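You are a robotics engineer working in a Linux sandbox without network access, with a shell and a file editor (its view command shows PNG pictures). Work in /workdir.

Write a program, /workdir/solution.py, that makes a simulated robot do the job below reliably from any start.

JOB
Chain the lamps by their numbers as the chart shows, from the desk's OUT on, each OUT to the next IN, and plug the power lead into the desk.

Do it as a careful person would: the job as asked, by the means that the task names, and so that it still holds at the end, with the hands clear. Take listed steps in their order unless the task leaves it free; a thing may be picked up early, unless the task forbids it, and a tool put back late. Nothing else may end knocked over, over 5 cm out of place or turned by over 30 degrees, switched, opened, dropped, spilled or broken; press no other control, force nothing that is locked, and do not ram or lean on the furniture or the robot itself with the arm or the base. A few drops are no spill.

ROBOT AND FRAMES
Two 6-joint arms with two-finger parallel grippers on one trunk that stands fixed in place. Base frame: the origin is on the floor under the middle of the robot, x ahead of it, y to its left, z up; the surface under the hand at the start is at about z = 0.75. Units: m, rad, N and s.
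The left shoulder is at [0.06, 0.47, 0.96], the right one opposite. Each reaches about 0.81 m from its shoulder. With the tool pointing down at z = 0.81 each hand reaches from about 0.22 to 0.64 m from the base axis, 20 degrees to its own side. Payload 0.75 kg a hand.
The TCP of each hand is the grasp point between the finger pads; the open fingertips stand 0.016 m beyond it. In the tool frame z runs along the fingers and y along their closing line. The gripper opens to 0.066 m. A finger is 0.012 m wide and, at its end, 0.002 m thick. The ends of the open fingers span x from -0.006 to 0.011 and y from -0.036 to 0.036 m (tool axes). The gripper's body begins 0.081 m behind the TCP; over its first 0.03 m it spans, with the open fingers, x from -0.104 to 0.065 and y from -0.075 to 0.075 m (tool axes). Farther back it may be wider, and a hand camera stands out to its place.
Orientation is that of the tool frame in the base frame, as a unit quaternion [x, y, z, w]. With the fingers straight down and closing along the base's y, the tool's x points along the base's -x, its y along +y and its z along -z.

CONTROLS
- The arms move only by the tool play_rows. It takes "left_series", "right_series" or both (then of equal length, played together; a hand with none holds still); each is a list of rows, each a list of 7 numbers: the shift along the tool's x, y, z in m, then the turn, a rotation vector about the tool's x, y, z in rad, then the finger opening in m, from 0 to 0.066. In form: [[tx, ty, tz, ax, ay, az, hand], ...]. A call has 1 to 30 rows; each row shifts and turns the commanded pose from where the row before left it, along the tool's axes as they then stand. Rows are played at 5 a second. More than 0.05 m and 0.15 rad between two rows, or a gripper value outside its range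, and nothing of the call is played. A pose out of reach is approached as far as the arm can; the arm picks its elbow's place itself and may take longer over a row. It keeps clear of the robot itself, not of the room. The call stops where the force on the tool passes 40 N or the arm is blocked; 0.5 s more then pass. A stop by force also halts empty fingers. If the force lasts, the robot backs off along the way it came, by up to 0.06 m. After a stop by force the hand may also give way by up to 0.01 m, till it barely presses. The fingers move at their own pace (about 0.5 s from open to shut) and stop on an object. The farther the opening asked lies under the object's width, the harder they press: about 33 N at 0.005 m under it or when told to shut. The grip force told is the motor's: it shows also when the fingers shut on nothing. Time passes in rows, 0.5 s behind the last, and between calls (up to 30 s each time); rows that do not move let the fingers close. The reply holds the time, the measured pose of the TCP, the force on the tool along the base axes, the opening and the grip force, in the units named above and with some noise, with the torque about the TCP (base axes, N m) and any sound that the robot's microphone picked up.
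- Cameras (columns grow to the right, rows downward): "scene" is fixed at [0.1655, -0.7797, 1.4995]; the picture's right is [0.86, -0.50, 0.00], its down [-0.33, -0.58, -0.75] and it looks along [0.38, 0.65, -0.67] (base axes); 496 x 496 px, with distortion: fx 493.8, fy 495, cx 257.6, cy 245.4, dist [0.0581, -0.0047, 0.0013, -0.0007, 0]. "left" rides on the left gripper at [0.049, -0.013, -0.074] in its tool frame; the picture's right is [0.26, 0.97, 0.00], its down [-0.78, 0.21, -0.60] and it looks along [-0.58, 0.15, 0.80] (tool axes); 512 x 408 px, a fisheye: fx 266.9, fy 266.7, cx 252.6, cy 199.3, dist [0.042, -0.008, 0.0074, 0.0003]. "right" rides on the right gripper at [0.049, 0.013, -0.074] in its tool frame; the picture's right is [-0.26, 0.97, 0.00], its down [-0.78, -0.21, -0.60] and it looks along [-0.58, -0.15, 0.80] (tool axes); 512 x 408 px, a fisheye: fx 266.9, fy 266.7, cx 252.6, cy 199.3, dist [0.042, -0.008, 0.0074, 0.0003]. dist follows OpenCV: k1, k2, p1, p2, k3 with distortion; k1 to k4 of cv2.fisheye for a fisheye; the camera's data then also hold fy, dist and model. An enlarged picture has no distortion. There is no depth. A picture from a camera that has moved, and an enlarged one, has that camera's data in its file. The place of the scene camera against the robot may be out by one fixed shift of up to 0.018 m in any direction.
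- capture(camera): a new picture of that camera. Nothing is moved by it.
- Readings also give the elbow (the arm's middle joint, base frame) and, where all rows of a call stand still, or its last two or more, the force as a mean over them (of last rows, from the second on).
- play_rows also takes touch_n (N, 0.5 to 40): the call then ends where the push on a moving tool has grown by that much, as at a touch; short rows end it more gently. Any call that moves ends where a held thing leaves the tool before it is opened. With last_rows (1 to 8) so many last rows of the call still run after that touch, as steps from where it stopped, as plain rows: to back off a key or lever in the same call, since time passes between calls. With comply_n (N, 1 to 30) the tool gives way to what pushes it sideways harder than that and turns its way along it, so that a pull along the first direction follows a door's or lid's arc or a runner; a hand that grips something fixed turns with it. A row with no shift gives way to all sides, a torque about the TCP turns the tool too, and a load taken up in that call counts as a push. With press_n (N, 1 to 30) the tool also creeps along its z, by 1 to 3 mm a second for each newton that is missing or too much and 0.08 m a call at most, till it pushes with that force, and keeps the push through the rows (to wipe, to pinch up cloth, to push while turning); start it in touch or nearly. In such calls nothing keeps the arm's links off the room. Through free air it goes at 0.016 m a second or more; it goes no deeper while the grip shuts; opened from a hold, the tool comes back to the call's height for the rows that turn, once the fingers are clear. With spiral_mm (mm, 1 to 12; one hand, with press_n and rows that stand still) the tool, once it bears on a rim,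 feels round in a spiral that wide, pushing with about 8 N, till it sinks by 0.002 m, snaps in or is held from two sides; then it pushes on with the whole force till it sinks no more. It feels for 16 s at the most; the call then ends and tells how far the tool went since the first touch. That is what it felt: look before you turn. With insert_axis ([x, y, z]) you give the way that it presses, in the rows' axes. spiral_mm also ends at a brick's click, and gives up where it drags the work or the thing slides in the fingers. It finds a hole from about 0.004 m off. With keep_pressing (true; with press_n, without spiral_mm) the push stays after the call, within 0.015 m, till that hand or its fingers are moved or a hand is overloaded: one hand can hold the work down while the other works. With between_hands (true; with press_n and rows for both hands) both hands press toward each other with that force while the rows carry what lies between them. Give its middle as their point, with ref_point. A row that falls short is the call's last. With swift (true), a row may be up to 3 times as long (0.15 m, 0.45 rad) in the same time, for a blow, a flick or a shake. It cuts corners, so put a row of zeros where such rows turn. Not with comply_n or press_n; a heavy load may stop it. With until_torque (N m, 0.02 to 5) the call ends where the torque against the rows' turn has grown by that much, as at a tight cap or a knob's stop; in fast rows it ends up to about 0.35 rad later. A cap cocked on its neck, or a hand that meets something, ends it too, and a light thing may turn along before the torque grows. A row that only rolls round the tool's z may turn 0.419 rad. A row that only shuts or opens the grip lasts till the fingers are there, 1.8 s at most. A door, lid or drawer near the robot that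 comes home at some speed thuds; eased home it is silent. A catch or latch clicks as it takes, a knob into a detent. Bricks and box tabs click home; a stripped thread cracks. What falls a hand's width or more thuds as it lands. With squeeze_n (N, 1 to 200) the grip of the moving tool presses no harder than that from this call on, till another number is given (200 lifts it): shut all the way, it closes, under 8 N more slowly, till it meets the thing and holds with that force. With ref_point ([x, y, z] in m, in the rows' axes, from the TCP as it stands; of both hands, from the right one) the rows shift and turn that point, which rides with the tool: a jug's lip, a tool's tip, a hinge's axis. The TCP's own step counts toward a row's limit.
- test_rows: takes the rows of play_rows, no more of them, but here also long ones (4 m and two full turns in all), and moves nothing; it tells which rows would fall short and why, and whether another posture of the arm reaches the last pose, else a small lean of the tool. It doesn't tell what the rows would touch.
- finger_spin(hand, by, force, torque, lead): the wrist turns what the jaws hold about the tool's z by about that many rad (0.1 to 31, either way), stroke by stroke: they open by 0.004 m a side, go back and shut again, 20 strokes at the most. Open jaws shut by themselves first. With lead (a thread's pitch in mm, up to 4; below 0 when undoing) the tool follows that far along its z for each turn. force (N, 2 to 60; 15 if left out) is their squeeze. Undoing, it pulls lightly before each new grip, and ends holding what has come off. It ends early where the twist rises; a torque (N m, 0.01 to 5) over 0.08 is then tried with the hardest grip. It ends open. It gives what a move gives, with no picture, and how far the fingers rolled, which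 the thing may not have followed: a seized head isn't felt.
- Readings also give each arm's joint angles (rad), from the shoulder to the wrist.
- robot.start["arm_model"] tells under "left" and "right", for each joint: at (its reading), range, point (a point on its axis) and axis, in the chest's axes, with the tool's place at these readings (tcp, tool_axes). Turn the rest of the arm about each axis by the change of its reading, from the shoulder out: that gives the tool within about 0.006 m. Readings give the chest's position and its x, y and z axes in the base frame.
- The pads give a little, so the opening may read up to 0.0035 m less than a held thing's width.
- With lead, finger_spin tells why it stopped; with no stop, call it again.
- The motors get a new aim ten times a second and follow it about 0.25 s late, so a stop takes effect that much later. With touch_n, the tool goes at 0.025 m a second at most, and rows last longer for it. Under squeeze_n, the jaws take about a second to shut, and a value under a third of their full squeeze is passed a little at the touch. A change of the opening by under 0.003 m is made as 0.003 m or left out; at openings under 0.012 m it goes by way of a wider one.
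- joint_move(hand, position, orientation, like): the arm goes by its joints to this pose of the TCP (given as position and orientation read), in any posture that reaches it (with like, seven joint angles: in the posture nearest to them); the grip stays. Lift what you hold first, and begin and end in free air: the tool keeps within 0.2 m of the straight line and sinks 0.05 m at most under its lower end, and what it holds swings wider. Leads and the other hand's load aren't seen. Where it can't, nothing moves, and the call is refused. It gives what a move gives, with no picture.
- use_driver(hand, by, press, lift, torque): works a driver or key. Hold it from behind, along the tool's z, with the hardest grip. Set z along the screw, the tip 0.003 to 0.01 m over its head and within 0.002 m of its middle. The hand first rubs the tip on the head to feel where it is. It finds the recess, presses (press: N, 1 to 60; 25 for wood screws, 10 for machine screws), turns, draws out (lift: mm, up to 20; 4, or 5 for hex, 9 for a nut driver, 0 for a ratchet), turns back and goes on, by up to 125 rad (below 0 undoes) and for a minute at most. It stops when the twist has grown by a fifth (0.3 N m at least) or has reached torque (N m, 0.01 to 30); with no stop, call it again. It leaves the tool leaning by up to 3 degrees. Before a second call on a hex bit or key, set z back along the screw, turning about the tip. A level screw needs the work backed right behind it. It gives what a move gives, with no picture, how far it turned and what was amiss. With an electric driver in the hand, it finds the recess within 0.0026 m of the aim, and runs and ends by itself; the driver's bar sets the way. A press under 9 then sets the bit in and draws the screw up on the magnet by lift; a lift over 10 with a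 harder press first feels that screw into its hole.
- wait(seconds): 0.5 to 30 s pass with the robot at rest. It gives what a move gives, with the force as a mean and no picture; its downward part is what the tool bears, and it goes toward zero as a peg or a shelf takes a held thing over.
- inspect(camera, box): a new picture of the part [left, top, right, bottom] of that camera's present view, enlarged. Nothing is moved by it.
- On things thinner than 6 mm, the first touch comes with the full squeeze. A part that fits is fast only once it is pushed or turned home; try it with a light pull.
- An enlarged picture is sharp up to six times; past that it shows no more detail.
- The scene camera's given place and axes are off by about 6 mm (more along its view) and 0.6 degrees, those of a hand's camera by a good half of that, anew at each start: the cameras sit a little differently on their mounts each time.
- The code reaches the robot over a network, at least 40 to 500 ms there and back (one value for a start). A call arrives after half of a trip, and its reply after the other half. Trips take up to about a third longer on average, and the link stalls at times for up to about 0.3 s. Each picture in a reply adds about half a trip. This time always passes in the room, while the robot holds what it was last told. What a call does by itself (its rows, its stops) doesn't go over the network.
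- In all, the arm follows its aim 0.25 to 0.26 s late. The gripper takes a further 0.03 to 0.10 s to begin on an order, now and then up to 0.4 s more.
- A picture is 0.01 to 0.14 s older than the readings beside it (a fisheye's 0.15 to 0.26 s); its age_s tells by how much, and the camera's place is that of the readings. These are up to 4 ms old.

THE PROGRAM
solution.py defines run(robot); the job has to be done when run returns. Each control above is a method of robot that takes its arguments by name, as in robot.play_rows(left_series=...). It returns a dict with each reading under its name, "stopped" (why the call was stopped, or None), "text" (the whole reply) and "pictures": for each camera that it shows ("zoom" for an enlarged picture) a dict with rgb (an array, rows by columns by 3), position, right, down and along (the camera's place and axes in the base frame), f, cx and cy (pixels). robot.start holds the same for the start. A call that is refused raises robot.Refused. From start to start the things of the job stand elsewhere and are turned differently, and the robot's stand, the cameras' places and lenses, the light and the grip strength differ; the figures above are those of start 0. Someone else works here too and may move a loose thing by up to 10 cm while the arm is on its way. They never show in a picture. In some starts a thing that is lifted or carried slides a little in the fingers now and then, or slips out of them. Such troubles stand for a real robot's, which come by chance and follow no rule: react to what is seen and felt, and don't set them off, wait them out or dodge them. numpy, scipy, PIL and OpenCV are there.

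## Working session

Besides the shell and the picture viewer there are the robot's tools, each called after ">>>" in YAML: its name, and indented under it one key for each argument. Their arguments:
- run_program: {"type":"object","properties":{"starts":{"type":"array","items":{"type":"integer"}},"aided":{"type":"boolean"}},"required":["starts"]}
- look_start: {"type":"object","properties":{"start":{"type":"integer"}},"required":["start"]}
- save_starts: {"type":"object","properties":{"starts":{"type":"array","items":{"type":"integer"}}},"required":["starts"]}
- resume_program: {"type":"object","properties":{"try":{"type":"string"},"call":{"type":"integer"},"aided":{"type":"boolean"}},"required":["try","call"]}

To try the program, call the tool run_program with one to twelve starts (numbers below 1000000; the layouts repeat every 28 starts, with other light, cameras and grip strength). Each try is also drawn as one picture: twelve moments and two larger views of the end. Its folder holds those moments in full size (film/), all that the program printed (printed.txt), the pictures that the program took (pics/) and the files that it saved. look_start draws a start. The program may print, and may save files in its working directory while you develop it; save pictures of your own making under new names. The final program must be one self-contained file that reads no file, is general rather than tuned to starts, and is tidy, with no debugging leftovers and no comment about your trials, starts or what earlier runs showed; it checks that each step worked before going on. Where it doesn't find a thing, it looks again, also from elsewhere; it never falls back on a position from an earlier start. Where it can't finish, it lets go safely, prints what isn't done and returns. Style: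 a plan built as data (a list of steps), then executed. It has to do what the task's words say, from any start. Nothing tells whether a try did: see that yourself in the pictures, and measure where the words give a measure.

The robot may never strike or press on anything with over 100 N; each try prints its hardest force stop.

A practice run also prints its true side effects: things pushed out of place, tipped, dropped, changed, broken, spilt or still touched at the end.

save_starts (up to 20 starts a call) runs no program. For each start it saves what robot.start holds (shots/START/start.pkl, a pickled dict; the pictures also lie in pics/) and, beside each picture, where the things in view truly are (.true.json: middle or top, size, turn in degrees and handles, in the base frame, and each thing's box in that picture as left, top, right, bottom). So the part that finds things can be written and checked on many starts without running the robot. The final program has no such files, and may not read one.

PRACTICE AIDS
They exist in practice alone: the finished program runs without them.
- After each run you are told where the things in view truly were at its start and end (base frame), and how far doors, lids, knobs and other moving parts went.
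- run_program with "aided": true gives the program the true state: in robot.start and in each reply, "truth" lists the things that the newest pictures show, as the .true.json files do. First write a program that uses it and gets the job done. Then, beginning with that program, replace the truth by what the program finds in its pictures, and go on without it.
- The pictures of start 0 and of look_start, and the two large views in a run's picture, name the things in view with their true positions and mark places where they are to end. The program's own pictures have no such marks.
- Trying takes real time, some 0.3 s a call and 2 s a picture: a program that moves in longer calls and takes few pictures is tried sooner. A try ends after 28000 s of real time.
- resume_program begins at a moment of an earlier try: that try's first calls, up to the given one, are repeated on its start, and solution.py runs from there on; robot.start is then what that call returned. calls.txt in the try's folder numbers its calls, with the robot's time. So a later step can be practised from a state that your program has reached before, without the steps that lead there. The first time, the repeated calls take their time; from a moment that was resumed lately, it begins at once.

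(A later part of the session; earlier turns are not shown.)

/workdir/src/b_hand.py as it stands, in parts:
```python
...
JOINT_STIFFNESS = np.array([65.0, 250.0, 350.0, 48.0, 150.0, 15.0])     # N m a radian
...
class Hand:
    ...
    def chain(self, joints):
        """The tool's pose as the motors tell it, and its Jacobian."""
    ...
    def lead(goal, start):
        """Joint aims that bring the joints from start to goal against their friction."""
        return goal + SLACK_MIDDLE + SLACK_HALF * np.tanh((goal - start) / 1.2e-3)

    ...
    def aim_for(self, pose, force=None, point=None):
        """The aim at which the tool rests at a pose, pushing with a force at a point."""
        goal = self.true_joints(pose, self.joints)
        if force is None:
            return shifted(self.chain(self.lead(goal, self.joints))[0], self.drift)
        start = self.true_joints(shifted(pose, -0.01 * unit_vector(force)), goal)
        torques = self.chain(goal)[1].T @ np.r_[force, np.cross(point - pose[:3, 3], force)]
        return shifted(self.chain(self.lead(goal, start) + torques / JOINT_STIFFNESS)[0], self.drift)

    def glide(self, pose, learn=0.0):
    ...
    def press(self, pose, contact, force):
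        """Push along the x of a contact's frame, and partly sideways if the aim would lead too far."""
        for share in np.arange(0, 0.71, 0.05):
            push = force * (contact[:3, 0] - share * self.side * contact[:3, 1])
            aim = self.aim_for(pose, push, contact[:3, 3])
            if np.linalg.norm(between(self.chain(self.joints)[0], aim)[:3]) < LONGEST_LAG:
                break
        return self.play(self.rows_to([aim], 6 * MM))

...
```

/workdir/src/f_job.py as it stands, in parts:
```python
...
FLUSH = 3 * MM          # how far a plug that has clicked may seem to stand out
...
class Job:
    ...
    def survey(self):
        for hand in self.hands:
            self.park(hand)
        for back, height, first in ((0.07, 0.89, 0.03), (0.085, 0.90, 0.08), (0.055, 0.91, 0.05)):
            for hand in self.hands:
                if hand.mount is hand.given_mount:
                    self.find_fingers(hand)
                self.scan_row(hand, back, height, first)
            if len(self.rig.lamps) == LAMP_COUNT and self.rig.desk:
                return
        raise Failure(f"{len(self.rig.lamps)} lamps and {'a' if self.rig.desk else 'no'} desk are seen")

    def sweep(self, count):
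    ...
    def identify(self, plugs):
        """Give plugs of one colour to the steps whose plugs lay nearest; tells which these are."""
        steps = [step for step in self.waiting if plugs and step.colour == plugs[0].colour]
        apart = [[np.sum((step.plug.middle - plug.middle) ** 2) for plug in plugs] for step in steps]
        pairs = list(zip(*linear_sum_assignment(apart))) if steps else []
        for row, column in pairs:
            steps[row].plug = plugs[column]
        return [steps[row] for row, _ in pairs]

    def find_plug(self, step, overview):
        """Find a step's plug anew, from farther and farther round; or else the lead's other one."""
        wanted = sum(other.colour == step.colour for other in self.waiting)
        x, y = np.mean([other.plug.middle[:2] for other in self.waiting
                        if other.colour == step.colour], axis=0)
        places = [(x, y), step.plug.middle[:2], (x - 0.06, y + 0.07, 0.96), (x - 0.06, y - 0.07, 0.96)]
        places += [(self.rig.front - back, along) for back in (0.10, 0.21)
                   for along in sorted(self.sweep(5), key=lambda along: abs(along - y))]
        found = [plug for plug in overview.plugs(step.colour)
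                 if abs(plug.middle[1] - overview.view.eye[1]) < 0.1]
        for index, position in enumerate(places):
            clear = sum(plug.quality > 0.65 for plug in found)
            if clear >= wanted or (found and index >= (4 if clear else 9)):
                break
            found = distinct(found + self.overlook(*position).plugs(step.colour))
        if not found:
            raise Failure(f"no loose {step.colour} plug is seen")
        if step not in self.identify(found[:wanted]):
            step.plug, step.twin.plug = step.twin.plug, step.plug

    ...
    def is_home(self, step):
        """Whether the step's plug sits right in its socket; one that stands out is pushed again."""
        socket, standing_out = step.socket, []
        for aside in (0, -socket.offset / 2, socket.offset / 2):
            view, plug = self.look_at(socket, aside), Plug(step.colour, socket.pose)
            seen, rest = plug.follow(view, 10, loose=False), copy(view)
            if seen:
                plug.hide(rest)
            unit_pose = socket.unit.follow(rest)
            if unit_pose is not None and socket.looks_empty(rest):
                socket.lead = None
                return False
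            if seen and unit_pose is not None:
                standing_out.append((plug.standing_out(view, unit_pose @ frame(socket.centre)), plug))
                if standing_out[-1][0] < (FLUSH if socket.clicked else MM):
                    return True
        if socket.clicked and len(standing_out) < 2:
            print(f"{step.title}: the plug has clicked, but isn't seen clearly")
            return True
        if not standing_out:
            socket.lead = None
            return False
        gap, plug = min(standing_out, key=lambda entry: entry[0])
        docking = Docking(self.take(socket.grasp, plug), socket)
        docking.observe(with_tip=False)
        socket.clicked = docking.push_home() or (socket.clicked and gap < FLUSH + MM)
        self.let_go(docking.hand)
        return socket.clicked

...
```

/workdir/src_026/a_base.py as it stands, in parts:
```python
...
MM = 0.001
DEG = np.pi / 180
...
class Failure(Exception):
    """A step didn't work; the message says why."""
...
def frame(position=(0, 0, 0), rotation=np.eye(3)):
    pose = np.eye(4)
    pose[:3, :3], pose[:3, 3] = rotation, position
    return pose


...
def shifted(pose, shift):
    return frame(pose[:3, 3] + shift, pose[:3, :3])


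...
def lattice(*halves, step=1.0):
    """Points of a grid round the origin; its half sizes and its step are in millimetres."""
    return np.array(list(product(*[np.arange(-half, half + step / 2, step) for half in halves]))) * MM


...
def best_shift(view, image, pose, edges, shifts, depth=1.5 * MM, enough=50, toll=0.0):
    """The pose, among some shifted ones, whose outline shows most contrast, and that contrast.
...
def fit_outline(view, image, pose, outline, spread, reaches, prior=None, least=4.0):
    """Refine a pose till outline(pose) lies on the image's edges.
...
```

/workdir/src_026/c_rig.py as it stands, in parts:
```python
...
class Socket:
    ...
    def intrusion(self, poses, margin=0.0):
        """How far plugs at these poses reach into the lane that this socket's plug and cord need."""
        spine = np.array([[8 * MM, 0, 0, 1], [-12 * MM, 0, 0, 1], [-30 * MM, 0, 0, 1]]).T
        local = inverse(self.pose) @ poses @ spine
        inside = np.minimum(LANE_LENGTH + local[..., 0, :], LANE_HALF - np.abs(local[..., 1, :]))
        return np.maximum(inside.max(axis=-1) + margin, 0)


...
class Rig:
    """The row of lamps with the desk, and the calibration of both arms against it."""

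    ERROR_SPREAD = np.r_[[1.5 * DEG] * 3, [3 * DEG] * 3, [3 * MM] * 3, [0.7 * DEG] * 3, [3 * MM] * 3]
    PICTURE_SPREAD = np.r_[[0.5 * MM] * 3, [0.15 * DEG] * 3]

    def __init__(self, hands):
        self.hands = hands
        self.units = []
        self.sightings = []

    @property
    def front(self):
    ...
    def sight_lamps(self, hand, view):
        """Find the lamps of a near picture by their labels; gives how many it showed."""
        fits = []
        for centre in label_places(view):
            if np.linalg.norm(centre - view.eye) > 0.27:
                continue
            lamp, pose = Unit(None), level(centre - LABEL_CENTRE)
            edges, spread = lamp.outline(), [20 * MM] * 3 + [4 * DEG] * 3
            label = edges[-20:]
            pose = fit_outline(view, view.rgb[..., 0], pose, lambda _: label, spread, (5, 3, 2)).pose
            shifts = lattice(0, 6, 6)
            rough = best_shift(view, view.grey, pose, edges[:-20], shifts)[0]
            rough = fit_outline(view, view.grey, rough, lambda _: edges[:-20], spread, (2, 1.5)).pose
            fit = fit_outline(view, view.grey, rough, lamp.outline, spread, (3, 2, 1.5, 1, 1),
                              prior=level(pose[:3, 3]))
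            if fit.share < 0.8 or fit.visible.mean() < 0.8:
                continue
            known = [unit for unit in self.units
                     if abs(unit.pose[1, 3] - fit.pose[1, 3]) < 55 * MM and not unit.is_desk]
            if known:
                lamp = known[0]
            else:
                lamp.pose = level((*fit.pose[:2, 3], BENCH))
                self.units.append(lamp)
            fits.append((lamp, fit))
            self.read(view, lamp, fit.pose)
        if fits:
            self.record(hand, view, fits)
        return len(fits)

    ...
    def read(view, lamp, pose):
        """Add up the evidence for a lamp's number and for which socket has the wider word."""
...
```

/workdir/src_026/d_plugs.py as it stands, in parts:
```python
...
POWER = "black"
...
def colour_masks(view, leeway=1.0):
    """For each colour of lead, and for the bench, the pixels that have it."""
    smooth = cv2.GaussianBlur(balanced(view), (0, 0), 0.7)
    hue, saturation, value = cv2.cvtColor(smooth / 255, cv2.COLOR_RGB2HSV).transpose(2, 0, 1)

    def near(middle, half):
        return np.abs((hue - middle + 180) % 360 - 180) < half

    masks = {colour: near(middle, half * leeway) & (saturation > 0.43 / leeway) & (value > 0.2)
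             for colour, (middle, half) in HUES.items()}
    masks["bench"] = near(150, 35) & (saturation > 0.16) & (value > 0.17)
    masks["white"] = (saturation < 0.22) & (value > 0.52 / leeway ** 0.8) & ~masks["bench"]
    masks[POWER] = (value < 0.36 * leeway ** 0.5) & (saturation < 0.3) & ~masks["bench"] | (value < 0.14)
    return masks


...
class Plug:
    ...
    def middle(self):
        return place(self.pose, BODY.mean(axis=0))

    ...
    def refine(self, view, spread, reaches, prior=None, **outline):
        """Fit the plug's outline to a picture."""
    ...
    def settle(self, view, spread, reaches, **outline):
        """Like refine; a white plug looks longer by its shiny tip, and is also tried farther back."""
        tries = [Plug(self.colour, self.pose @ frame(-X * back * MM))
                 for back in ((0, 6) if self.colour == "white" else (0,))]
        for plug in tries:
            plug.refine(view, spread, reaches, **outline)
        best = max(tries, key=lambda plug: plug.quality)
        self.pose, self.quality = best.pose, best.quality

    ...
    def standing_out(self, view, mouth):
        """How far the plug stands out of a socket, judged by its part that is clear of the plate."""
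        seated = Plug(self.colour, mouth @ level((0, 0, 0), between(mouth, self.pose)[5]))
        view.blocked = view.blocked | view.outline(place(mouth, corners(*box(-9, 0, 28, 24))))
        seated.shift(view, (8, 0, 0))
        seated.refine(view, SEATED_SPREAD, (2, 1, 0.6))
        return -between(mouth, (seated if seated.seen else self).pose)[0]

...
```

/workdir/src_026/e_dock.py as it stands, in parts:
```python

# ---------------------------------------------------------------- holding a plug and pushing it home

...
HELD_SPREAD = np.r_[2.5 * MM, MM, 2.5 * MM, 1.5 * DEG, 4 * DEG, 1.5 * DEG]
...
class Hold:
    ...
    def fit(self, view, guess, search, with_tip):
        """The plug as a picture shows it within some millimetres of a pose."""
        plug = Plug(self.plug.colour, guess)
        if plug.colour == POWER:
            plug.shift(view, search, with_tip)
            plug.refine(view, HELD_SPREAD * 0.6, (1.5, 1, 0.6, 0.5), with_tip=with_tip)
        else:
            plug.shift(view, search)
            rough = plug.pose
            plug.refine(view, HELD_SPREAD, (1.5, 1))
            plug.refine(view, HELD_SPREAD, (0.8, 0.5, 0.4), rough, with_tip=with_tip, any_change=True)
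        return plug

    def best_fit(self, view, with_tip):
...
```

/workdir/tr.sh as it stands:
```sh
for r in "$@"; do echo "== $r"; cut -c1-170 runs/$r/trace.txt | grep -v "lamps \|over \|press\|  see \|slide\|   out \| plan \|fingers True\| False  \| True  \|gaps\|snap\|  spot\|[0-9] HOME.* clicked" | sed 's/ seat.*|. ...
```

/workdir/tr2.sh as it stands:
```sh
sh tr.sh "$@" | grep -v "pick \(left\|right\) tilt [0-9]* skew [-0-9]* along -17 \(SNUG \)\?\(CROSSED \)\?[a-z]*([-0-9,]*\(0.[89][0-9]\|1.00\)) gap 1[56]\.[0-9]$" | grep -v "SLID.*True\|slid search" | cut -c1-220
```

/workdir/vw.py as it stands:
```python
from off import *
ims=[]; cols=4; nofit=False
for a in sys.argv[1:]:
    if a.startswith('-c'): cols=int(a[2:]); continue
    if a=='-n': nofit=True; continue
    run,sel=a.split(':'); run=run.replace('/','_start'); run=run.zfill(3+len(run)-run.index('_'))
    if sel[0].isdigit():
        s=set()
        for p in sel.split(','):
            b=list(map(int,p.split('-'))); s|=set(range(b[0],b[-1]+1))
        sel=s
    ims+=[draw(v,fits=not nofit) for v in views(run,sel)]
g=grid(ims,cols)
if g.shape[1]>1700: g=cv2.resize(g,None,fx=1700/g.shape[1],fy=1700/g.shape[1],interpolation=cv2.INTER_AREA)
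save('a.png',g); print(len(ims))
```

```bash
cd /workdir && python3 - <<'EOF'
def sub(f,a,b,n=1):
    s=open(f).read(); assert s.count(a)>=1,(f,a); open(f,'w').write(s.replace(a,b,n))
sub('src/a_base.py','''    return np.array(list(product(*[np.arange(-half, half + step / 2, step) for half in halves]))) * MM
''','''    axes = [np.arange(-half, half + step / 2, step) for half in halves]
    return np.array(list(product(*axes))) * MM
''')
sub('src/b_hand.py','''        return shifted(self.chain(self.lead(goal, start) + torques / JOINT_STIFFNESS)[0], self.drift)
''','''        aims = self.lead(goal, start) + torques / JOINT_STIFFNESS
        return shifted(self.chain(aims)[0], self.drift)
''')
sub('src/b_hand.py','''"""Push along the x of a contact's frame, and partly sideways if the aim would lead too far."""''','''"""Push along a contact's x, and partly sideways if the aim would lead too far."""''')
sub('src/c_rig.py','''"""How far plugs at these poses reach into the lane that this socket's plug and cord need."""''','''"""How far plugs at these poses reach into the lane before this socket."""''')
sub('src/c_rig.py','''np.r_[[1.5 * DEG] * 3, [3 * DEG] * 3, [3 * MM] * 3, [0.7 * DEG] * 3, [3 * MM] * 3]''','''np.repeat([1.5 * DEG, 3 * DEG, 3 * MM, 0.7 * DEG, 3 * MM], 3)''')
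sub('src/c_rig.py','''np.r_[[0.5 * MM] * 3, [0.15 * DEG] * 3]''','''np.repeat([0.5 * MM, 0.15 * DEG], 3)''')
sub('src/c_rig.py','''            label = edges[-20:]
            pose = fit_outline(view, view.rgb[..., 0], pose, lambda _: label, spread, (5, 3, 2)).pose
            shifts = lattice(0, 6, 6)
            rough = best_shift(view, view.grey, pose, edges[:-20], shifts)[0]
            rough = fit_outline(view, view.grey, rough, lambda _: edges[:-20], spread, (2, 1.5)).pose
''','''            plates, label, red = edges[:-20], edges[-20:], view.rgb[..., 0]
            pose = fit_outline(view, red, pose, lambda _: label, spread, (5, 3, 2)).pose
            rough = best_shift(view, view.grey, pose, plates, lattice(0, 6, 6))[0]
            rough = fit_outline(view, view.grey, rough, lambda _: plates, spread, (2, 1.5)).pose
''')
sub('src/d_plugs.py','''    masks[POWER] = (value < 0.36 * leeway ** 0.5) & (saturation < 0.3) & ~masks["bench"] | (value < 0.14)
''','''    dark_grey = (saturation < 0.3) & (value < 0.36 * leeway ** 0.5) & ~masks["bench"]
    masks[POWER] = dark_grey | (value < 0.14)
''')
sub('src/d_plugs.py','''"""Like refine; a white plug looks longer by its shiny tip, and is also tried farther back."""''','''"""Like refine; a white plug looks longer by its tip, and is also tried farther back."""''')
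sub('src/d_plugs.py','''"""How far the plug stands out of a socket, judged by its part that is clear of the plate."""''','''"""How far the plug stands out of a socket, judged by its part clear of the plate."""''')
sub('src/e_dock.py','''holding a plug and pushing it home''','''holding and docking a plug''')
sub('src/e_dock.py','''            plug.refine(view, HELD_SPREAD, (0.8, 0.5, 0.4), rough, with_tip=with_tip, any_change=True)
''','''            plug.refine(view, HELD_SPREAD, (0.8, 0.5, 0.4), rough, with_tip=with_tip,
                        any_change=True)
''')
sub('src/f_job.py','''        raise Failure(f"{len(self.rig.lamps)} lamps and {'a' if self.rig.desk else 'no'} desk are seen")
''','''        desk = "the desk" if self.rig.desk else "no desk"
        raise Failure(f"{len(self.rig.lamps)} lamps and {desk} are seen")
''')
sub('src/f_job.py','''        apart = [[np.sum((step.plug.middle - plug.middle) ** 2) for plug in plugs] for step in steps]
''','''        apart = [[np.sum((step.plug.middle - plug.middle) ** 2) for plug in plugs]
                 for step in steps]
''')
sub('src/f_job.py','''        places = [(x, y), step.plug.middle[:2], (x - 0.06, y + 0.07, 0.96), (x - 0.06, y - 0.07, 0.96)]
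''','''        places = [(x, y), step.plug.middle[:2]]
        places += [(x - 0.06, y + aside, 0.96) for aside in (0.07, -0.07)]
''')
sub('src/f_job.py','''                standing_out.append((plug.standing_out(view, unit_pose @ frame(socket.centre)), plug))
                if standing_out[-1][0] < (FLUSH if socket.clicked else MM):
                    return True
''','''                gap = plug.standing_out(view, unit_pose @ frame(socket.centre))
                if gap < (FLUSH if socket.clicked else MM):
                    return True
                standing_out.append((gap, plug))
''')
EOF
grep -n '.\{101,\}' src/*.py; sh build.sh
```

```text
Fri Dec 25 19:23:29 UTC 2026
```

>>> run_program:
  starts: [43,44,45,46,47,48,49,50,51,52,53,54]

```text
start 43: the program ran to its end; ended at 595 s after 512 calls; force stops 0; side effects: none; picture: runs/027_start43/film.png
truly, at the start (base frame, m): yellow lead middle [0.279, 0.227, 0.753]; yellow plug middle [0.386, 0.233, 0.757], turned -102.0 degrees; yellow plug middle [0.374, 0.178, 0.757], turned -102.0 degrees; red lead middle [0.24, 0.001, 0.753]; red plug middle [0.32, 0.072, 0.757], turned -64.0 degrees; red plug middle [0.345, 0.022, 0.757], turned -64.0 degrees; white lead middle [0.247, -0.108, 0.753]; white plug middle [0.354, -0.098, 0.757], turned -99.0 degrees; white plug middle [0.345, -0.153, 0.757], turned -99.0 degrees; blue lead middle [0.275, -0.26, 0.753]; blue plug middle [0.377, -0.226, 0.757], turned -87.0 degrees; blue plug middle [0.38, -0.282, 0.757], turned -87.0 degrees; orange lead middle [0.287, -0.421, 0.753]; orange plug middle [0.379, -0.367, 0.757], turned -75.0 degrees; orange plug middle [0.394, -0.421, 0.757], turned -75.0 degrees; power lead middle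 [0.339, 0.36, 0.755]
truly, at the end (base frame, m): yellow lead middle [0.344, 0.174, 0.762]; yellow plug middle [0.446, 0.216, 0.774], turned -90.0 degrees; yellow plug middle [0.446, 0.129, 0.774], turned -90.0 degrees; red lead middle [0.392, -0.016, 0.793]; red plug middle [0.446, 0.072, 0.774], turned -88.0 degrees; red plug middle [0.446, -0.129, 0.774], turned -90.0 degrees; white lead middle [0.352, -0.092, 0.762]; white plug middle [0.446, -0.001, 0.774], turned -89.0 degrees; white plug middle [0.446, -0.184, 0.774], turned -93.0 degrees; blue lead middle [0.355, -0.156, 0.765]; blue plug middle [0.446, -0.057, 0.774], turned -89.0 degrees; blue plug middle [0.446, -0.256, 0.774], turned -90.0 degrees; orange lead middle [0.343, -0.344, 0.762]; orange plug middle [0.446, -0.312, 0.774], turned -90.0 degrees; orange plug middle [0.445, -0.381, 0.774], turned -93.0 degrees; power lead middle [0.366, 0.334, 0.759]
lamp 3's IN: the socket isn't seen past the plug

start 44: the program ran to its end; ended at 682 s after 499 calls; force stops 0; side effects: none; picture: runs/027_start44/film.png
truly, at the start (base frame, m): yellow lead middle [0.302, 0.261, 0.753]; yellow plug middle [0.407, 0.282, 0.757], turned -94.0 degrees; yellow plug middle [0.404, 0.226, 0.757], turned -94.0 degrees; red lead middle [0.362, 0.089, 0.753]; red plug middle [0.465, 0.118, 0.757], turned -90.0 degrees; red plug middle [0.466, 0.062, 0.757], turned -90.0 degrees; white lead middle [0.321, -0.11, 0.754]; white plug middle [0.393, -0.031, 0.757], turned -56.0 degrees; white plug middle [0.421, -0.072, 0.757], turned -55.0 degrees; blue lead middle [0.286, -0.16, 0.754]; blue plug middle [0.392, -0.149, 0.758], turned -101.0 degrees; blue plug middle [0.384, -0.206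, 0.757], turned -99.0 degrees; orange lead middle [0.292, -0.376, 0.753]; orange plug middle [0.371, -0.303, 0.757], turned -63.0 degrees; orange plug middle [0.397, -0.353, 0.757], turned -63.0 degrees; power lead middle [0.386, 0.409, 0.755]
truly, at the end (base frame, m): yellow lead middle [0.394, 0.22, 0.762]; yellow plug middle [0.496, 0.259, 0.774], turned -90.0 degrees; yellow plug middle [0.496, 0.178, 0.774], turned -90.0 degrees; red lead middle [0.405, 0.023, 0.762]; red plug middle [0.496, 0.122, 0.774], turned -88.0 degrees; red plug middle [0.496, -0.076, 0.774], turned -91.0 degrees; white lead middle [0.402, -0.042, 0.764]; white plug middle [0.496, 0.05, 0.774], turned -90.0 degrees; white plug middle [0.496, -0.132, 0.774], turned -91.0 degrees; blue lead middle [0.405, -0.105, 0.763]; blue plug middle [0.496, -0.007, 0.774], turned -89.0 degrees; blue plug middle [0.496, -0.206, 0.774], turned -92.0 degrees; orange lead middle [0.394, -0.3, 0.763]; orange plug middle [0.496, -0.262, 0.774], turned -90.0 degrees; orange plug middle [0.496, -0.335, 0.774], turned -88.0 degrees; power lead middle [0.416, 0.38, 0.759]

start 45: the program ran to its end; ended at 664 s after 531 calls; force stops 0; side effects: none; picture: runs/027_start45/film.png
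truly, at the start (base frame, m): yellow lead middle [0.367, 0.136, 0.753]; yellow plug middle [0.47, 0.166, 0.757], turned -89.0 degrees; yellow plug middle [0.471, 0.11, 0.757], turned -89.0 degrees; red lead middle [0.339, -0.063, 0.753]; red plug middle [0.414, 0.014, 0.757], turned -59.0 degrees; red plug middle [0.442, -0.034, 0.757], turned -59.0 degrees; white lead middle [0.352, -0.193, 0.753]; white plug middle [0.439, -0.131, 0.757], turned -69.0 degrees; white plug middle [0.459, -0.183, 0.757], turned -69.0 degrees; blue lead middle [0.366, -0.324, 0.753]; blue plug middle [0.45, -0.256, 0.757], turned -66.0 degrees; blue plug middle [0.471, -0.307, 0.757], turned -65.0 degrees; orange lead middle [0.301, -0.414, 0.753]; orange plug middle [0.403, -0.397, 0.757], turned -94.0 degrees; orange plug middle [0.405, -0.433, 0.757], turned -89.0 degrees; power lead middle [0.449, 0.306, 0.755]
truly, at the end (base frame, m): yellow lead middle [0.444, 0.123, 0.762]; yellow plug middle [0.546, 0.166, 0.774], turned -90.0 degrees; yellow plug middle [0.546, 0.078, 0.774], turned -90.0 degrees; red lead middle [0.456, -0.077, 0.762]; red plug middle [0.546, 0.022, 0.774], turned -89.0 degrees; red plug middle [0.546, -0.178, 0.774], turned -91.0 degrees; white lead middle [0.452, -0.142, 0.762]; white plug middle [0.546, -0.051, 0.774], turned -90.0 degrees; white plug middle [0.546, -0.234, 0.774], turned -92.0 degrees; blue lead middle [0.455, -0.206, 0.764]; blue plug middle [0.546, -0.306, 0.774], turned -91.0 degrees; orange lead middle [0.444, -0.405, 0.763]; orange plug middle [0.546, -0.362, 0.774], turned -90.0 degrees; orange plug middle [0.546, -0.448, 0.774], turned -90.0 degrees; power lead middle [0.466, 0.283, 0.759]; black plug middle [0.545, 0.236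, 0.774], turned -91.0 degrees

start 46: the program ran to its end; ended at 691 s after 479 calls; force stops 0; side effects: none; picture: runs/027_start46/film.png
truly, at the start (base frame, m): yellow lead middle [0.336, 0.122, 0.753]; yellow plug middle [0.438, 0.154, 0.757], turned -87.0 degrees; yellow plug middle [0.441, 0.098, 0.757], turned -87.0 degrees; red lead middle [0.301, -0.035, 0.753]; red plug middle [0.375, 0.041, 0.757], turned -60.0 degrees; red plug middle [0.405, -0.007, 0.757], turned -59.0 degrees; white lead middle [0.283, -0.081, 0.755]; white plug middle [0.389, -0.069, 0.758], turned -97.0 degrees; white plug middle [0.381, -0.126, 0.757], turned -101.0 degrees; blue lead middle [0.28, -0.226, 0.753]; blue plug middle [0.382, -0.192, 0.757], turned -87.0 degrees; blue plug middle [0.385, -0.248, 0.757], turned -87.0 degrees; orange lead middle [0.308, -0.425, 0.753]; orange plug middle [0.392, -0.359, 0.757], turned -67.0 degrees; orange plug middle [0.414, -0.41, 0.757], turned -67.0 degrees; power lead middle [0.385, 0.357, 0.755]
truly, at the end (base frame, m): yellow lead middle [0.394, 0.167, 0.762]; yellow plug middle [0.496, 0.205, 0.774], turned -90.0 degrees; yellow plug middle [0.496, 0.128, 0.774], turned -90.0 degrees; red lead middle [0.405, -0.027, 0.762]; red plug middle [0.496, 0.072, 0.774], turned -88.0 degrees; red plug middle [0.496, -0.126, 0.774], turned -91.0 degrees; white lead middle [0.402, -0.097, 0.762]; white plug middle [0.496, -0.001, 0.774], turned -87.0 degrees; white plug middle [0.496, -0.183, 0.774], turned -91.0 degrees; blue lead middle [0.405, -0.156, 0.764]; blue plug middle [0.496, -0.057, 0.774], turned -90.0 degrees; blue plug middle [0.496, -0.256, 0.774], turned -91.0 degrees; orange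 lead middle [0.394, -0.347, 0.762]; orange plug middle [0.496, -0.312, 0.774], turned -90.0 degrees; orange plug middle [0.496, -0.384, 0.774], turned -90.0 degrees; power lead middle [0.416, 0.333, 0.759]

start 47: the program ran to its end; ended at 623 s after 511 calls; force stops 0; side effects: none; picture: runs/027_start47/film.png
truly, at the start (base frame, m): yellow lead middle [0.353, 0.08, 0.753]; yellow plug middle [0.431, 0.153, 0.757], turned -62.0 degrees; yellow plug middle [0.458, 0.103, 0.757], turned -62.0 degrees; red lead middle [0.363, -0.027, 0.753]; red plug middle [0.464, 0.009, 0.757], turned -86.0 degrees; red plug middle [0.468, -0.047, 0.757], turned -86.0 degrees; white lead middle [0.41, -0.149, 0.753]; white plug middle [0.511, -0.116, 0.757], turned -87.0 degrees; white plug middle [0.514, -0.172, 0.757], turned -87.0 degrees; blue lead middle [0.331, -0.249, 0.753]; blue plug middle [0.433, -0.214, 0.757], turned -86.0 degrees; blue plug middle [0.436, -0.27, 0.757], turned -86.0 degrees; orange lead middle [0.325, -0.429, 0.753]; orange plug middle [0.41, -0.363, 0.757], turned -67.0 degrees; orange plug middle [0.431, -0.414, 0.757], turned -67.0 degrees; power lead middle [0.445, 0.281, 0.755]
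truly, at the end (base frame, m): yellow lead middle [0.444, 0.118, 0.762]; yellow plug middle [0.546, 0.155, 0.774], turned -90.0 degrees; yellow plug middle [0.546, 0.078, 0.774], turned -90.0 degrees; red lead middle [0.456, -0.077, 0.764]; red plug middle [0.546, 0.022, 0.774], turned -90.0 degrees; red plug middle [0.546, -0.178, 0.774], turned -91.0 degrees; white lead middle [0.452, -0.147, 0.761]; white plug middle [0.546, -0.051, 0.774], turned -87.0 degrees; white plug middle [0.546, -0.233, 0.774], turned -93.0 degrees; blue lead middle [0.455, -0.205, 0.765]; blue plug middle [0.546, -0.107, 0.774], turned -90.0 degrees; blue plug middle [0.546, -0.305, 0.774], turned -91.0 degrees; orange lead middle [0.443, -0.398, 0.763]; orange plug middle [0.546, -0.361, 0.774], turned -90.0 degrees; orange plug middle [0.545, -0.434, 0.774], turned -89.0 degrees; power lead middle [0.467, 0.285, 0.759]

start 48: the program ran to its end; ended at 532 s after 476 calls; force stops 0; side effects: none; picture: runs/027_start48/film.png
truly, at the start (base frame, m): yellow lead middle [0.307, 0.14, 0.753]; yellow plug middle [0.414, 0.132, 0.757], turned -110.0 degrees; yellow plug middle [0.395, 0.079, 0.757], turned -110.0 degrees; red lead middle [0.304, -0.055, 0.753]; red plug middle [0.395, 0.001, 0.757], turned -76.0 degrees; red plug middle [0.411, -0.053, 0.757], turned -74.0 degrees; white lead middle [0.299, -0.101, 0.756]; white plug middle [0.399, -0.14, 0.758], turned -128.0 degrees; white plug middle [0.364, -0.185, 0.757], turned -125.0 degrees; blue lead middle [0.36, -0.318, 0.753]; blue plug middle [0.427, -0.234, 0.757], turned -54.0 degrees; blue plug middle [0.46, -0.279, 0.757], turned -54.0 degrees; orange lead middle [0.236, -0.444,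 0.752]; orange plug middle [0.323, -0.382, 0.757], turned -70.0 degrees; orange plug middle [0.343, -0.435, 0.757], turned -70.0 degrees; power lead middle [0.396, 0.296, 0.755]
truly, at the end (base frame, m): yellow lead middle [0.394, 0.118, 0.762]; yellow plug middle [0.496, 0.156, 0.774], turned -90.0 degrees; yellow plug middle [0.496, 0.079, 0.774], turned -90.0 degrees; red lead middle [0.405, -0.076, 0.762]; red plug middle [0.496, 0.022, 0.774], turned -89.0 degrees; red plug middle [0.496, -0.177, 0.774], turned -93.0 degrees; white lead middle [0.402, -0.142, 0.762]; white plug middle [0.496, -0.05, 0.774], turned -90.0 degrees; white plug middle [0.496, -0.233, 0.773], turned -93.0 degrees; blue lead middle [0.405, -0.205, 0.764]; blue plug middle [0.496, -0.106, 0.774], turned -90.0 degrees; blue plug middle [0.496, -0.306, 0.774], turned -91.0 degrees; orange lead middle [0.393, -0.397, 0.763]; orange plug middle [0.496, -0.362, 0.774], turned -90.0 degrees; orange plug middle [0.496, -0.433, 0.774], turned -92.0 degrees; power lead middle [0.416, 0.286, 0.759]

start 49: the program ran to its end; ended at 633 s after 515 calls; force stops 0; side effects: none; picture: runs/027_start49/film.png
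truly, at the start (base frame, m): yellow lead middle [0.323, 0.077, 0.753]; yellow plug middle [0.43, 0.08, 0.757], turned -104.0 degrees; yellow plug middle [0.417, 0.025, 0.757], turned -104.0 degrees; red lead middle [0.29, -0.062, 0.753]; red plug middle [0.396, -0.043, 0.757], turned -95.0 degrees; red plug middle [0.391, -0.099, 0.757], turned -95.0 degrees; white lead middle [0.339, -0.228, 0.755]; white plug middle [0.414, -0.152, 0.757], turned -59.0 degrees; white plug middle [0.442, -0.2, 0.757], turned -59.0 degrees; blue lead middle [0.294, -0.259, 0.754]; blue plug middle [0.397, -0.288, 0.758], turned -121.0 degrees; blue plug middle [0.369, -0.338, 0.757], turned -121.0 degrees; orange lead middle [0.24, -0.404, 0.752]; orange plug middle [0.347, -0.394, 0.757], turned -100.0 degrees; orange plug middle [0.337, -0.449, 0.757], turned -100.0 degrees; power lead middle [0.404, 0.223, 0.755]
truly, at the end (base frame, m): yellow lead middle [0.394, 0.068, 0.762]; yellow plug middle [0.496, 0.106, 0.774], turned -90.0 degrees; yellow plug middle [0.496, 0.028, 0.774], turned -90.0 degrees; red lead middle [0.406, -0.127, 0.763]; red plug middle [0.496, -0.028, 0.774], turned -90.0 degrees; red plug middle [0.496, -0.228, 0.774], turned -91.0 degrees; white lead middle [0.403, -0.195, 0.763]; white plug middle [0.496, -0.101, 0.774], turned -89.0 degrees; white plug middle [0.496, -0.284, 0.774], turned -91.0 degrees; blue lead middle [0.405, -0.256, 0.763]; blue plug middle [0.496, -0.356, 0.774], turned -91.0 degrees; orange lead middle [0.394, -0.448, 0.762]; orange plug middle [0.496, -0.413, 0.774], turned -90.0 degrees; orange plug middle [0.496, -0.486, 0.773], turned -90.0 degrees; power lead middle [0.417, 0.237, 0.759]; black plug middle [0.495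, 0.176, 0.774], turned -90.0 degrees

start 50: the program ran to its end; ended at 764 s after 525 calls; force stops 0; side effects: none; picture: runs/027_start50/film.png
truly, at the start (base frame, m): yellow lead middle [0.385, 0.016, 0.753]; yellow plug middle [0.478, 0.069, 0.757], turned -76.0 degrees; yellow plug middle [0.492, 0.014, 0.757], turned -76.0 degrees; red lead middle [0.351, -0.091, 0.753]; red plug middle [0.458, -0.1, 0.757], turned -110.0 degrees; red plug middle [0.439, -0.153, 0.757], turned -110.0 degrees; white lead middle [0.353, -0.253, 0.753]; white plug middle [0.458, -0.236, 0.757], turned -96.0 degrees; white plug middle [0.453, -0.292, 0.757], turned -96.0 degrees; blue lead middle [0.392, -0.4, 0.753]; blue plug middle [0.487, -0.348, 0.757], turned -76.0 degrees; blue plug middle [0.5, -0.403, 0.757], turned -76.0 degrees; orange lead middle [0.348, -0.558, 0.753]; orange plug middle [0.436, -0.497, 0.757], turned -70.0 degrees; orange plug middle [0.455, -0.549, 0.757], turned -70.0 degrees; power lead middle [0.443, 0.204, 0.755]
truly, at the end (base frame, m): yellow lead middle [0.444, 0.018, 0.762]; yellow plug middle [0.546, 0.055, 0.774], turned -90.0 degrees; yellow plug middle [0.546, -0.022, 0.774], turned -90.0 degrees; red lead middle [0.456, -0.178, 0.762]; red plug middle [0.546, -0.078, 0.774], turned -90.0 degrees; red plug middle [0.546, -0.278, 0.774], turned -90.0 degrees; white lead middle [0.453, -0.243, 0.763]; white plug middle [0.546, -0.151, 0.774], turned -89.0 degrees; white plug middle [0.546, -0.334, 0.774], turned -90.0 degrees; blue lead middle [0.455, -0.306, 0.764]; blue plug middle [0.546, -0.207, 0.774], turned -90.0 degrees; blue plug middle [0.546, -0.406, 0.774], turned -90.0 degrees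; orange lead middle [0.444, -0.502, 0.763]; orange plug middle [0.546, -0.462, 0.774], turned -90.0 degrees; orange plug middle [0.546, -0.543, 0.774], turned -92.0 degrees; power lead middle [0.466, 0.179, 0.759]

start 51: the program ran to its end; ended at 672 s after 492 calls; force stops 0; side effects: none; picture: runs/027_start51/film.png
truly, at the start (base frame, m): yellow lead middle [0.277, 0.091, 0.753]; yellow plug middle [0.361, 0.157, 0.757], turned -67.0 degrees; yellow plug middle [0.383, 0.106, 0.757], turned -67.0 degrees; red lead middle [0.257, -0.044, 0.753]; red plug middle [0.323, 0.041, 0.757], turned -53.0 degrees; red plug middle [0.357, -0.004, 0.757], turned -53.0 degrees; white lead middle [0.268, -0.2, 0.753]; white plug middle [0.35, -0.132, 0.757], turned -65.0 degrees; white plug middle [0.374, -0.182, 0.757], turned -65.0 degrees; blue lead middle [0.25, -0.301, 0.753]; blue plug middle [0.336, -0.236, 0.757], turned -68.0 degrees; blue plug middle [0.357, -0.287, 0.757], turned -68.0 degrees; orange lead middle [0.287, -0.452, 0.753]; orange plug middle [0.388, -0.419, 0.757], turned -87.0 degrees; orange plug middle [0.391, -0.474, 0.757], turned -87.0 degrees; power lead middle [0.337, 0.313, 0.755]
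truly, at the end (base frame, m): yellow lead middle [0.344, 0.119, 0.762]; yellow plug middle [0.446, 0.156, 0.774], turned -90.0 degrees; yellow plug middle [0.446, 0.079, 0.774], turned -90.0 degrees; red lead middle [0.356, -0.078, 0.762]; red plug middle [0.446, 0.022, 0.774], turned -89.0 degrees; red plug middle [0.446, -0.179, 0.774], turned -91.0 degrees; white lead middle [0.352, -0.147, 0.763]; white plug middle [0.446, -0.051, 0.774], turned -87.0 degrees; white plug middle [0.446, -0.235, 0.774], turned -91.0 degrees; blue lead middle [0.355, -0.206, 0.765]; blue plug middle [0.446, -0.107, 0.774], turned -88.0 degrees; orange lead middle [0.344, -0.397, 0.763]; orange plug middle [0.447, -0.362, 0.774], turned -90.0 degrees; orange plug middle [0.446, -0.433, 0.775], turned -91.0 degrees; power lead middle [0.366, 0.279, 0.76]; black plug middle [0.444, 0.226, 0.774], turned -90.0 degrees

start 52: the program ran to its end; ended at 621 s after 497 calls; force stops 0; side effects: none; picture: runs/027_start52/film.png
truly, at the start (base frame, m): yellow lead middle [0.355, 0.23, 0.753]; yellow plug middle [0.462, 0.231, 0.757], turned -104.0 degrees; yellow plug middle [0.448, 0.177, 0.757], turned -104.0 degrees; red lead middle [0.246, 0.072, 0.753]; red plug middle [0.334, 0.134, 0.757], turned -70.0 degrees; red plug middle [0.353, 0.081, 0.757], turned -70.0 degrees; white lead middle [0.3, -0.077, 0.753]; white plug middle [0.368, 0.005, 0.757], turned -55.0 degrees; white plug middle [0.401, -0.041, 0.757], turned -55.0 degrees; blue lead middle [0.327, -0.198, 0.753]; blue plug middle [0.433, -0.177, 0.757], turned -94.0 degrees; blue plug middle [0.429, -0.233, 0.757], turned -94.0 degrees; orange lead middle [0.263, -0.365, 0.753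]; orange plug middle [0.337, -0.288, 0.757], turned -59.0 degrees; orange plug middle [0.366, -0.335, 0.757], turned -59.0 degrees; power lead middle [0.397, 0.397, 0.755]
truly, at the end (base frame, m): yellow lead middle [0.394, 0.218, 0.761]; yellow plug middle [0.496, 0.255, 0.774], turned -90.0 degrees; yellow plug middle [0.496, 0.178, 0.774], turned -90.0 degrees; red lead middle [0.405, 0.022, 0.764]; red plug middle [0.496, 0.122, 0.774], turned -89.0 degrees; red plug middle [0.496, -0.078, 0.774], turned -91.0 degrees; white lead middle [0.403, -0.043, 0.762]; white plug middle [0.496, 0.05, 0.774], turned -90.0 degrees; white plug middle [0.496, -0.134, 0.774], turned -91.0 degrees; blue lead middle [0.405, -0.105, 0.765]; blue plug middle [0.496, -0.007, 0.774], turned -90.0 degrees; blue plug middle [0.496, -0.206, 0.774], turned -91.0 degrees; orange lead middle [0.394, -0.298, 0.763]; orange plug middle [0.496, -0.263, 0.774], turned -90.0 degrees; orange plug middle [0.496, -0.334, 0.774], turned -90.0 degrees; power lead middle [0.416, 0.384, 0.759]

start 53: the program ran to its end; ended at 554 s after 469 calls; force stops 0; side effects: none; picture: runs/027_start53/film.png
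truly, at the start (base frame, m): yellow lead middle [0.331, 0.048, 0.753]; yellow plug middle [0.438, 0.057, 0.757], turned -100.0 degrees; yellow plug middle [0.428, 0.002, 0.757], turned -100.0 degrees; red lead middle [0.317, -0.103, 0.753]; red plug middle [0.414, -0.058, 0.757], turned -80.0 degrees; red plug middle [0.424, -0.113, 0.757], turned -80.0 degrees; white lead middle [0.317, -0.275, 0.755]; white plug middle [0.389, -0.196, 0.758], turned -58.0 degrees; white plug middle [0.42, -0.243, 0.758], turned -57.0 degrees; blue lead middle [0.325, -0.268, 0.755]; blue plug middle [0.426, -0.302, 0.758], turned -123.0 degrees; blue plug middle [0.396, -0.348, 0.758], turned -125.0 degrees; orange lead middle [0.301, -0.442, 0.753]; orange plug middle [0.407, -0.447, 0.757], turned -108.0 degrees; orange plug middle [0.39, -0.5, 0.757], turned -108.0 degrees; power lead middle [0.397, 0.247, 0.755]
truly, at the end (base frame, m): yellow lead middle [0.394, 0.068, 0.762]; yellow plug middle [0.496, 0.106, 0.774], turned -90.0 degrees; yellow plug middle [0.496, 0.028, 0.774], turned -90.0 degrees; red lead middle [0.406, -0.128, 0.762]; red plug middle [0.496, -0.029, 0.774], turned -90.0 degrees; red plug middle [0.496, -0.228, 0.774], turned -91.0 degrees; white lead middle [0.403, -0.193, 0.762]; white plug middle [0.496, -0.101, 0.774], turned -89.0 degrees; white plug middle [0.497, -0.284, 0.774], turned -91.0 degrees; blue lead middle [0.405, -0.255, 0.764]; blue plug middle [0.496, -0.157, 0.774], turned -90.0 degrees; blue plug middle [0.496, -0.355, 0.774], turned -92.0 degrees; orange lead middle [0.394, -0.447, 0.763]; orange plug middle [0.496, -0.412, 0.774], turned -89.0 degrees; orange plug middle [0.496, -0.483, 0.774], turned -92.0 degrees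; power lead middle [0.416, 0.236, 0.759]

start 54: the program ran to its end; ended at 750 s after 525 calls; force stops 0; side effects: none; picture: runs/027_start54/film.png
truly, at the start (base frame, m): yellow lead middle [0.344, 0.07, 0.753]; yellow plug middle [0.445, 0.107, 0.757], turned -85.0 degrees; yellow plug middle [0.45, 0.051, 0.757], turned -85.0 degrees; red lead middle [0.327, -0.069, 0.753]; red plug middle [0.412, -0.003, 0.757], turned -67.0 degrees; red plug middle [0.434, -0.054, 0.757], turned -67.0 degrees; white lead middle [0.374, -0.194, 0.753]; white plug middle [0.456, -0.126, 0.757], turned -65.0 degrees; white plug middle [0.48, -0.176, 0.757], turned -65.0 degrees; blue lead middle [0.319, -0.328, 0.753]; blue plug middle [0.399, -0.256, 0.757], turned -63.0 degrees; blue plug middle [0.425, -0.306, 0.757], turned -63.0 degrees; orange lead middle [0.324, -0.451, 0.753]; orange plug middle [0.429, -0.428, 0.757], turned -93.0 degrees; orange plug middle [0.426, -0.484, 0.757], turned -93.0 degrees; power lead middle [0.451, 0.249, 0.755]
truly, at the end (base frame, m): yellow lead middle [0.444, 0.07, 0.762]; yellow plug middle [0.546, 0.112, 0.774], turned -88.0 degrees; yellow plug middle [0.546, 0.028, 0.774], turned -90.0 degrees; red lead middle [0.455, -0.128, 0.764]; red plug middle [0.546, -0.029, 0.774], turned -88.0 degrees; red plug middle [0.546, -0.228, 0.774], turned -92.0 degrees; white lead middle [0.451, -0.196, 0.762]; white plug middle [0.545, -0.102, 0.774], turned -86.0 degrees; white plug middle [0.546, -0.283, 0.774], turned -94.0 degrees; blue lead middle [0.455, -0.255, 0.766]; blue plug middle [0.546, -0.157, 0.774], turned -90.0 degrees; blue plug middle [0.546, -0.356, 0.774], turned -91.0 degrees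; orange lead middle [0.444, -0.45, 0.763]; orange plug middle [0.546, -0.412, 0.774], turned -90.0 degrees; orange plug middle [0.547, -0.49, 0.774], turned -90.0 degrees; power lead middle [0.466, 0.236, 0.759]
```

```bash
cd /workdir; sh tr2.sh $(ls runs | grep ^027); for r in runs/027*; do echo $r $(grep -c "HOME.*clicked" $r/trace.txt) $(grep -c "NO CLICK\|NOT HOME" $r/trace.txt) $(grep "   out " $r/trace.txt | awk '{print $4}' | sort -n | tail -2); done; n=$(grep ">>>" runs/027_start43/trace.txt | awk '{print $1}'); python3 vw.py 27/43:$((n-30))-$((n+45)) -c6
```

```text
== 027_start43
 264 309 pick right tilt 26 skew 0 along -24 SNUG CROSSED whi(345,-96,32,0.91) gap 16.0
 283 334 >>> lamp 3's IN: the socket isn't seen past the plug
== 027_start44
 134 178 IN THE WAY lamp 1's OUT whi(421,-66,35,0.83) of lamp 2's OUT by 15
 149 200 put down 423.9 -111.3 h15.5
== 027_start45
 142 183 IN THE WAY lamp 1's OUT whi(464,-178,21,0.88) of lamp 2's OUT by 6
 157 204 put down 466.0 -213.1 h5.7
== 027_start46
 293 431 pick right tilt 22 skew 0 along -17 SNUG CROSSED blu(378,-131,25,0.79) gap 15.8
== 027_start47
 134 169 IN THE WAY lamp 1's OUT whi(525,-162,4,0.84) of lamp 2's OUT by 21
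 149 190 put down 504.3 -219.8 h-24.4
== 027_start48
 199 230 IN THE WAY lamp 2's OUT blu(430,-228,36,0.96) of lamp 3's OUT by 15
 214 249 put down 407.2 -205.7 h51.5
== 027_start49
 118 152 IN THE WAY lamp 1's OUT whi(447,-198,31,0.86) of lamp 2's OUT by 25
 133 172 put down 449.4 -267.5 h-1.8
== 027_start50
 212 319 IN THE WAY lamp 2's OUT blu(497,-340,14,0.99) of lamp 3's OUT by 15
 227 342 put down 497.9 -363.6 h3.8
== 027_start51
 118 167 IN THE WAY lamp 1's OUT whi(379,-179,25,0.86) of lamp 2's OUT by 19
 133 189 put down 391.2 -224.8 h4.0
== 027_start52
 121 147 IN THE WAY lamp 1's OUT whi(413,-37,34,0.82) of lamp 2's OUT by 23
 136 166 put down 404.6 -59.3 h28.2
 175 218 STAGING red(390,37,-53,0.91) for [508.7 -81.2]
 190 240 put down 354.1 -55.1 h-78.9
 314 399 pick right tilt 35 skew 0 along -17 blu(448,-178,-4,0.78) gap 15.8
== 027_start53
 120 148 IN THE WAY lamp 1's OUT whi(419,-242,32,0.88) of lamp 2's OUT by 15
 135 167 put down 398.0 -230.1 h43.7
== 027_start54
 119 179 IN THE WAY lamp 1's OUT whi(478,-180,24,0.88) of lamp 2's OUT by 50
 134 203 put down 469.3 -272.4 h-20.9
runs/027_start43 22 0 0.8 1.1
runs/027_start44 22 0 1.2 1.3
runs/027_start45 22 0 0.8 1.9
runs/027_start46 22 0 0.8 1.0
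runs/027_start47 22 0 0.9 1.0
runs/027_start48 22 0 1.1 1.6
runs/027_start49 22 0 1.2 1.3
runs/027_start50 22 0 0.9 2.6
runs/027_start51 22 0 0.7 0.8
runs/027_start52 22 0 1.0 1.0
runs/027_start53 22 0 0.9 1.1
runs/027_start54 22 0 2.4 3.0
21
```

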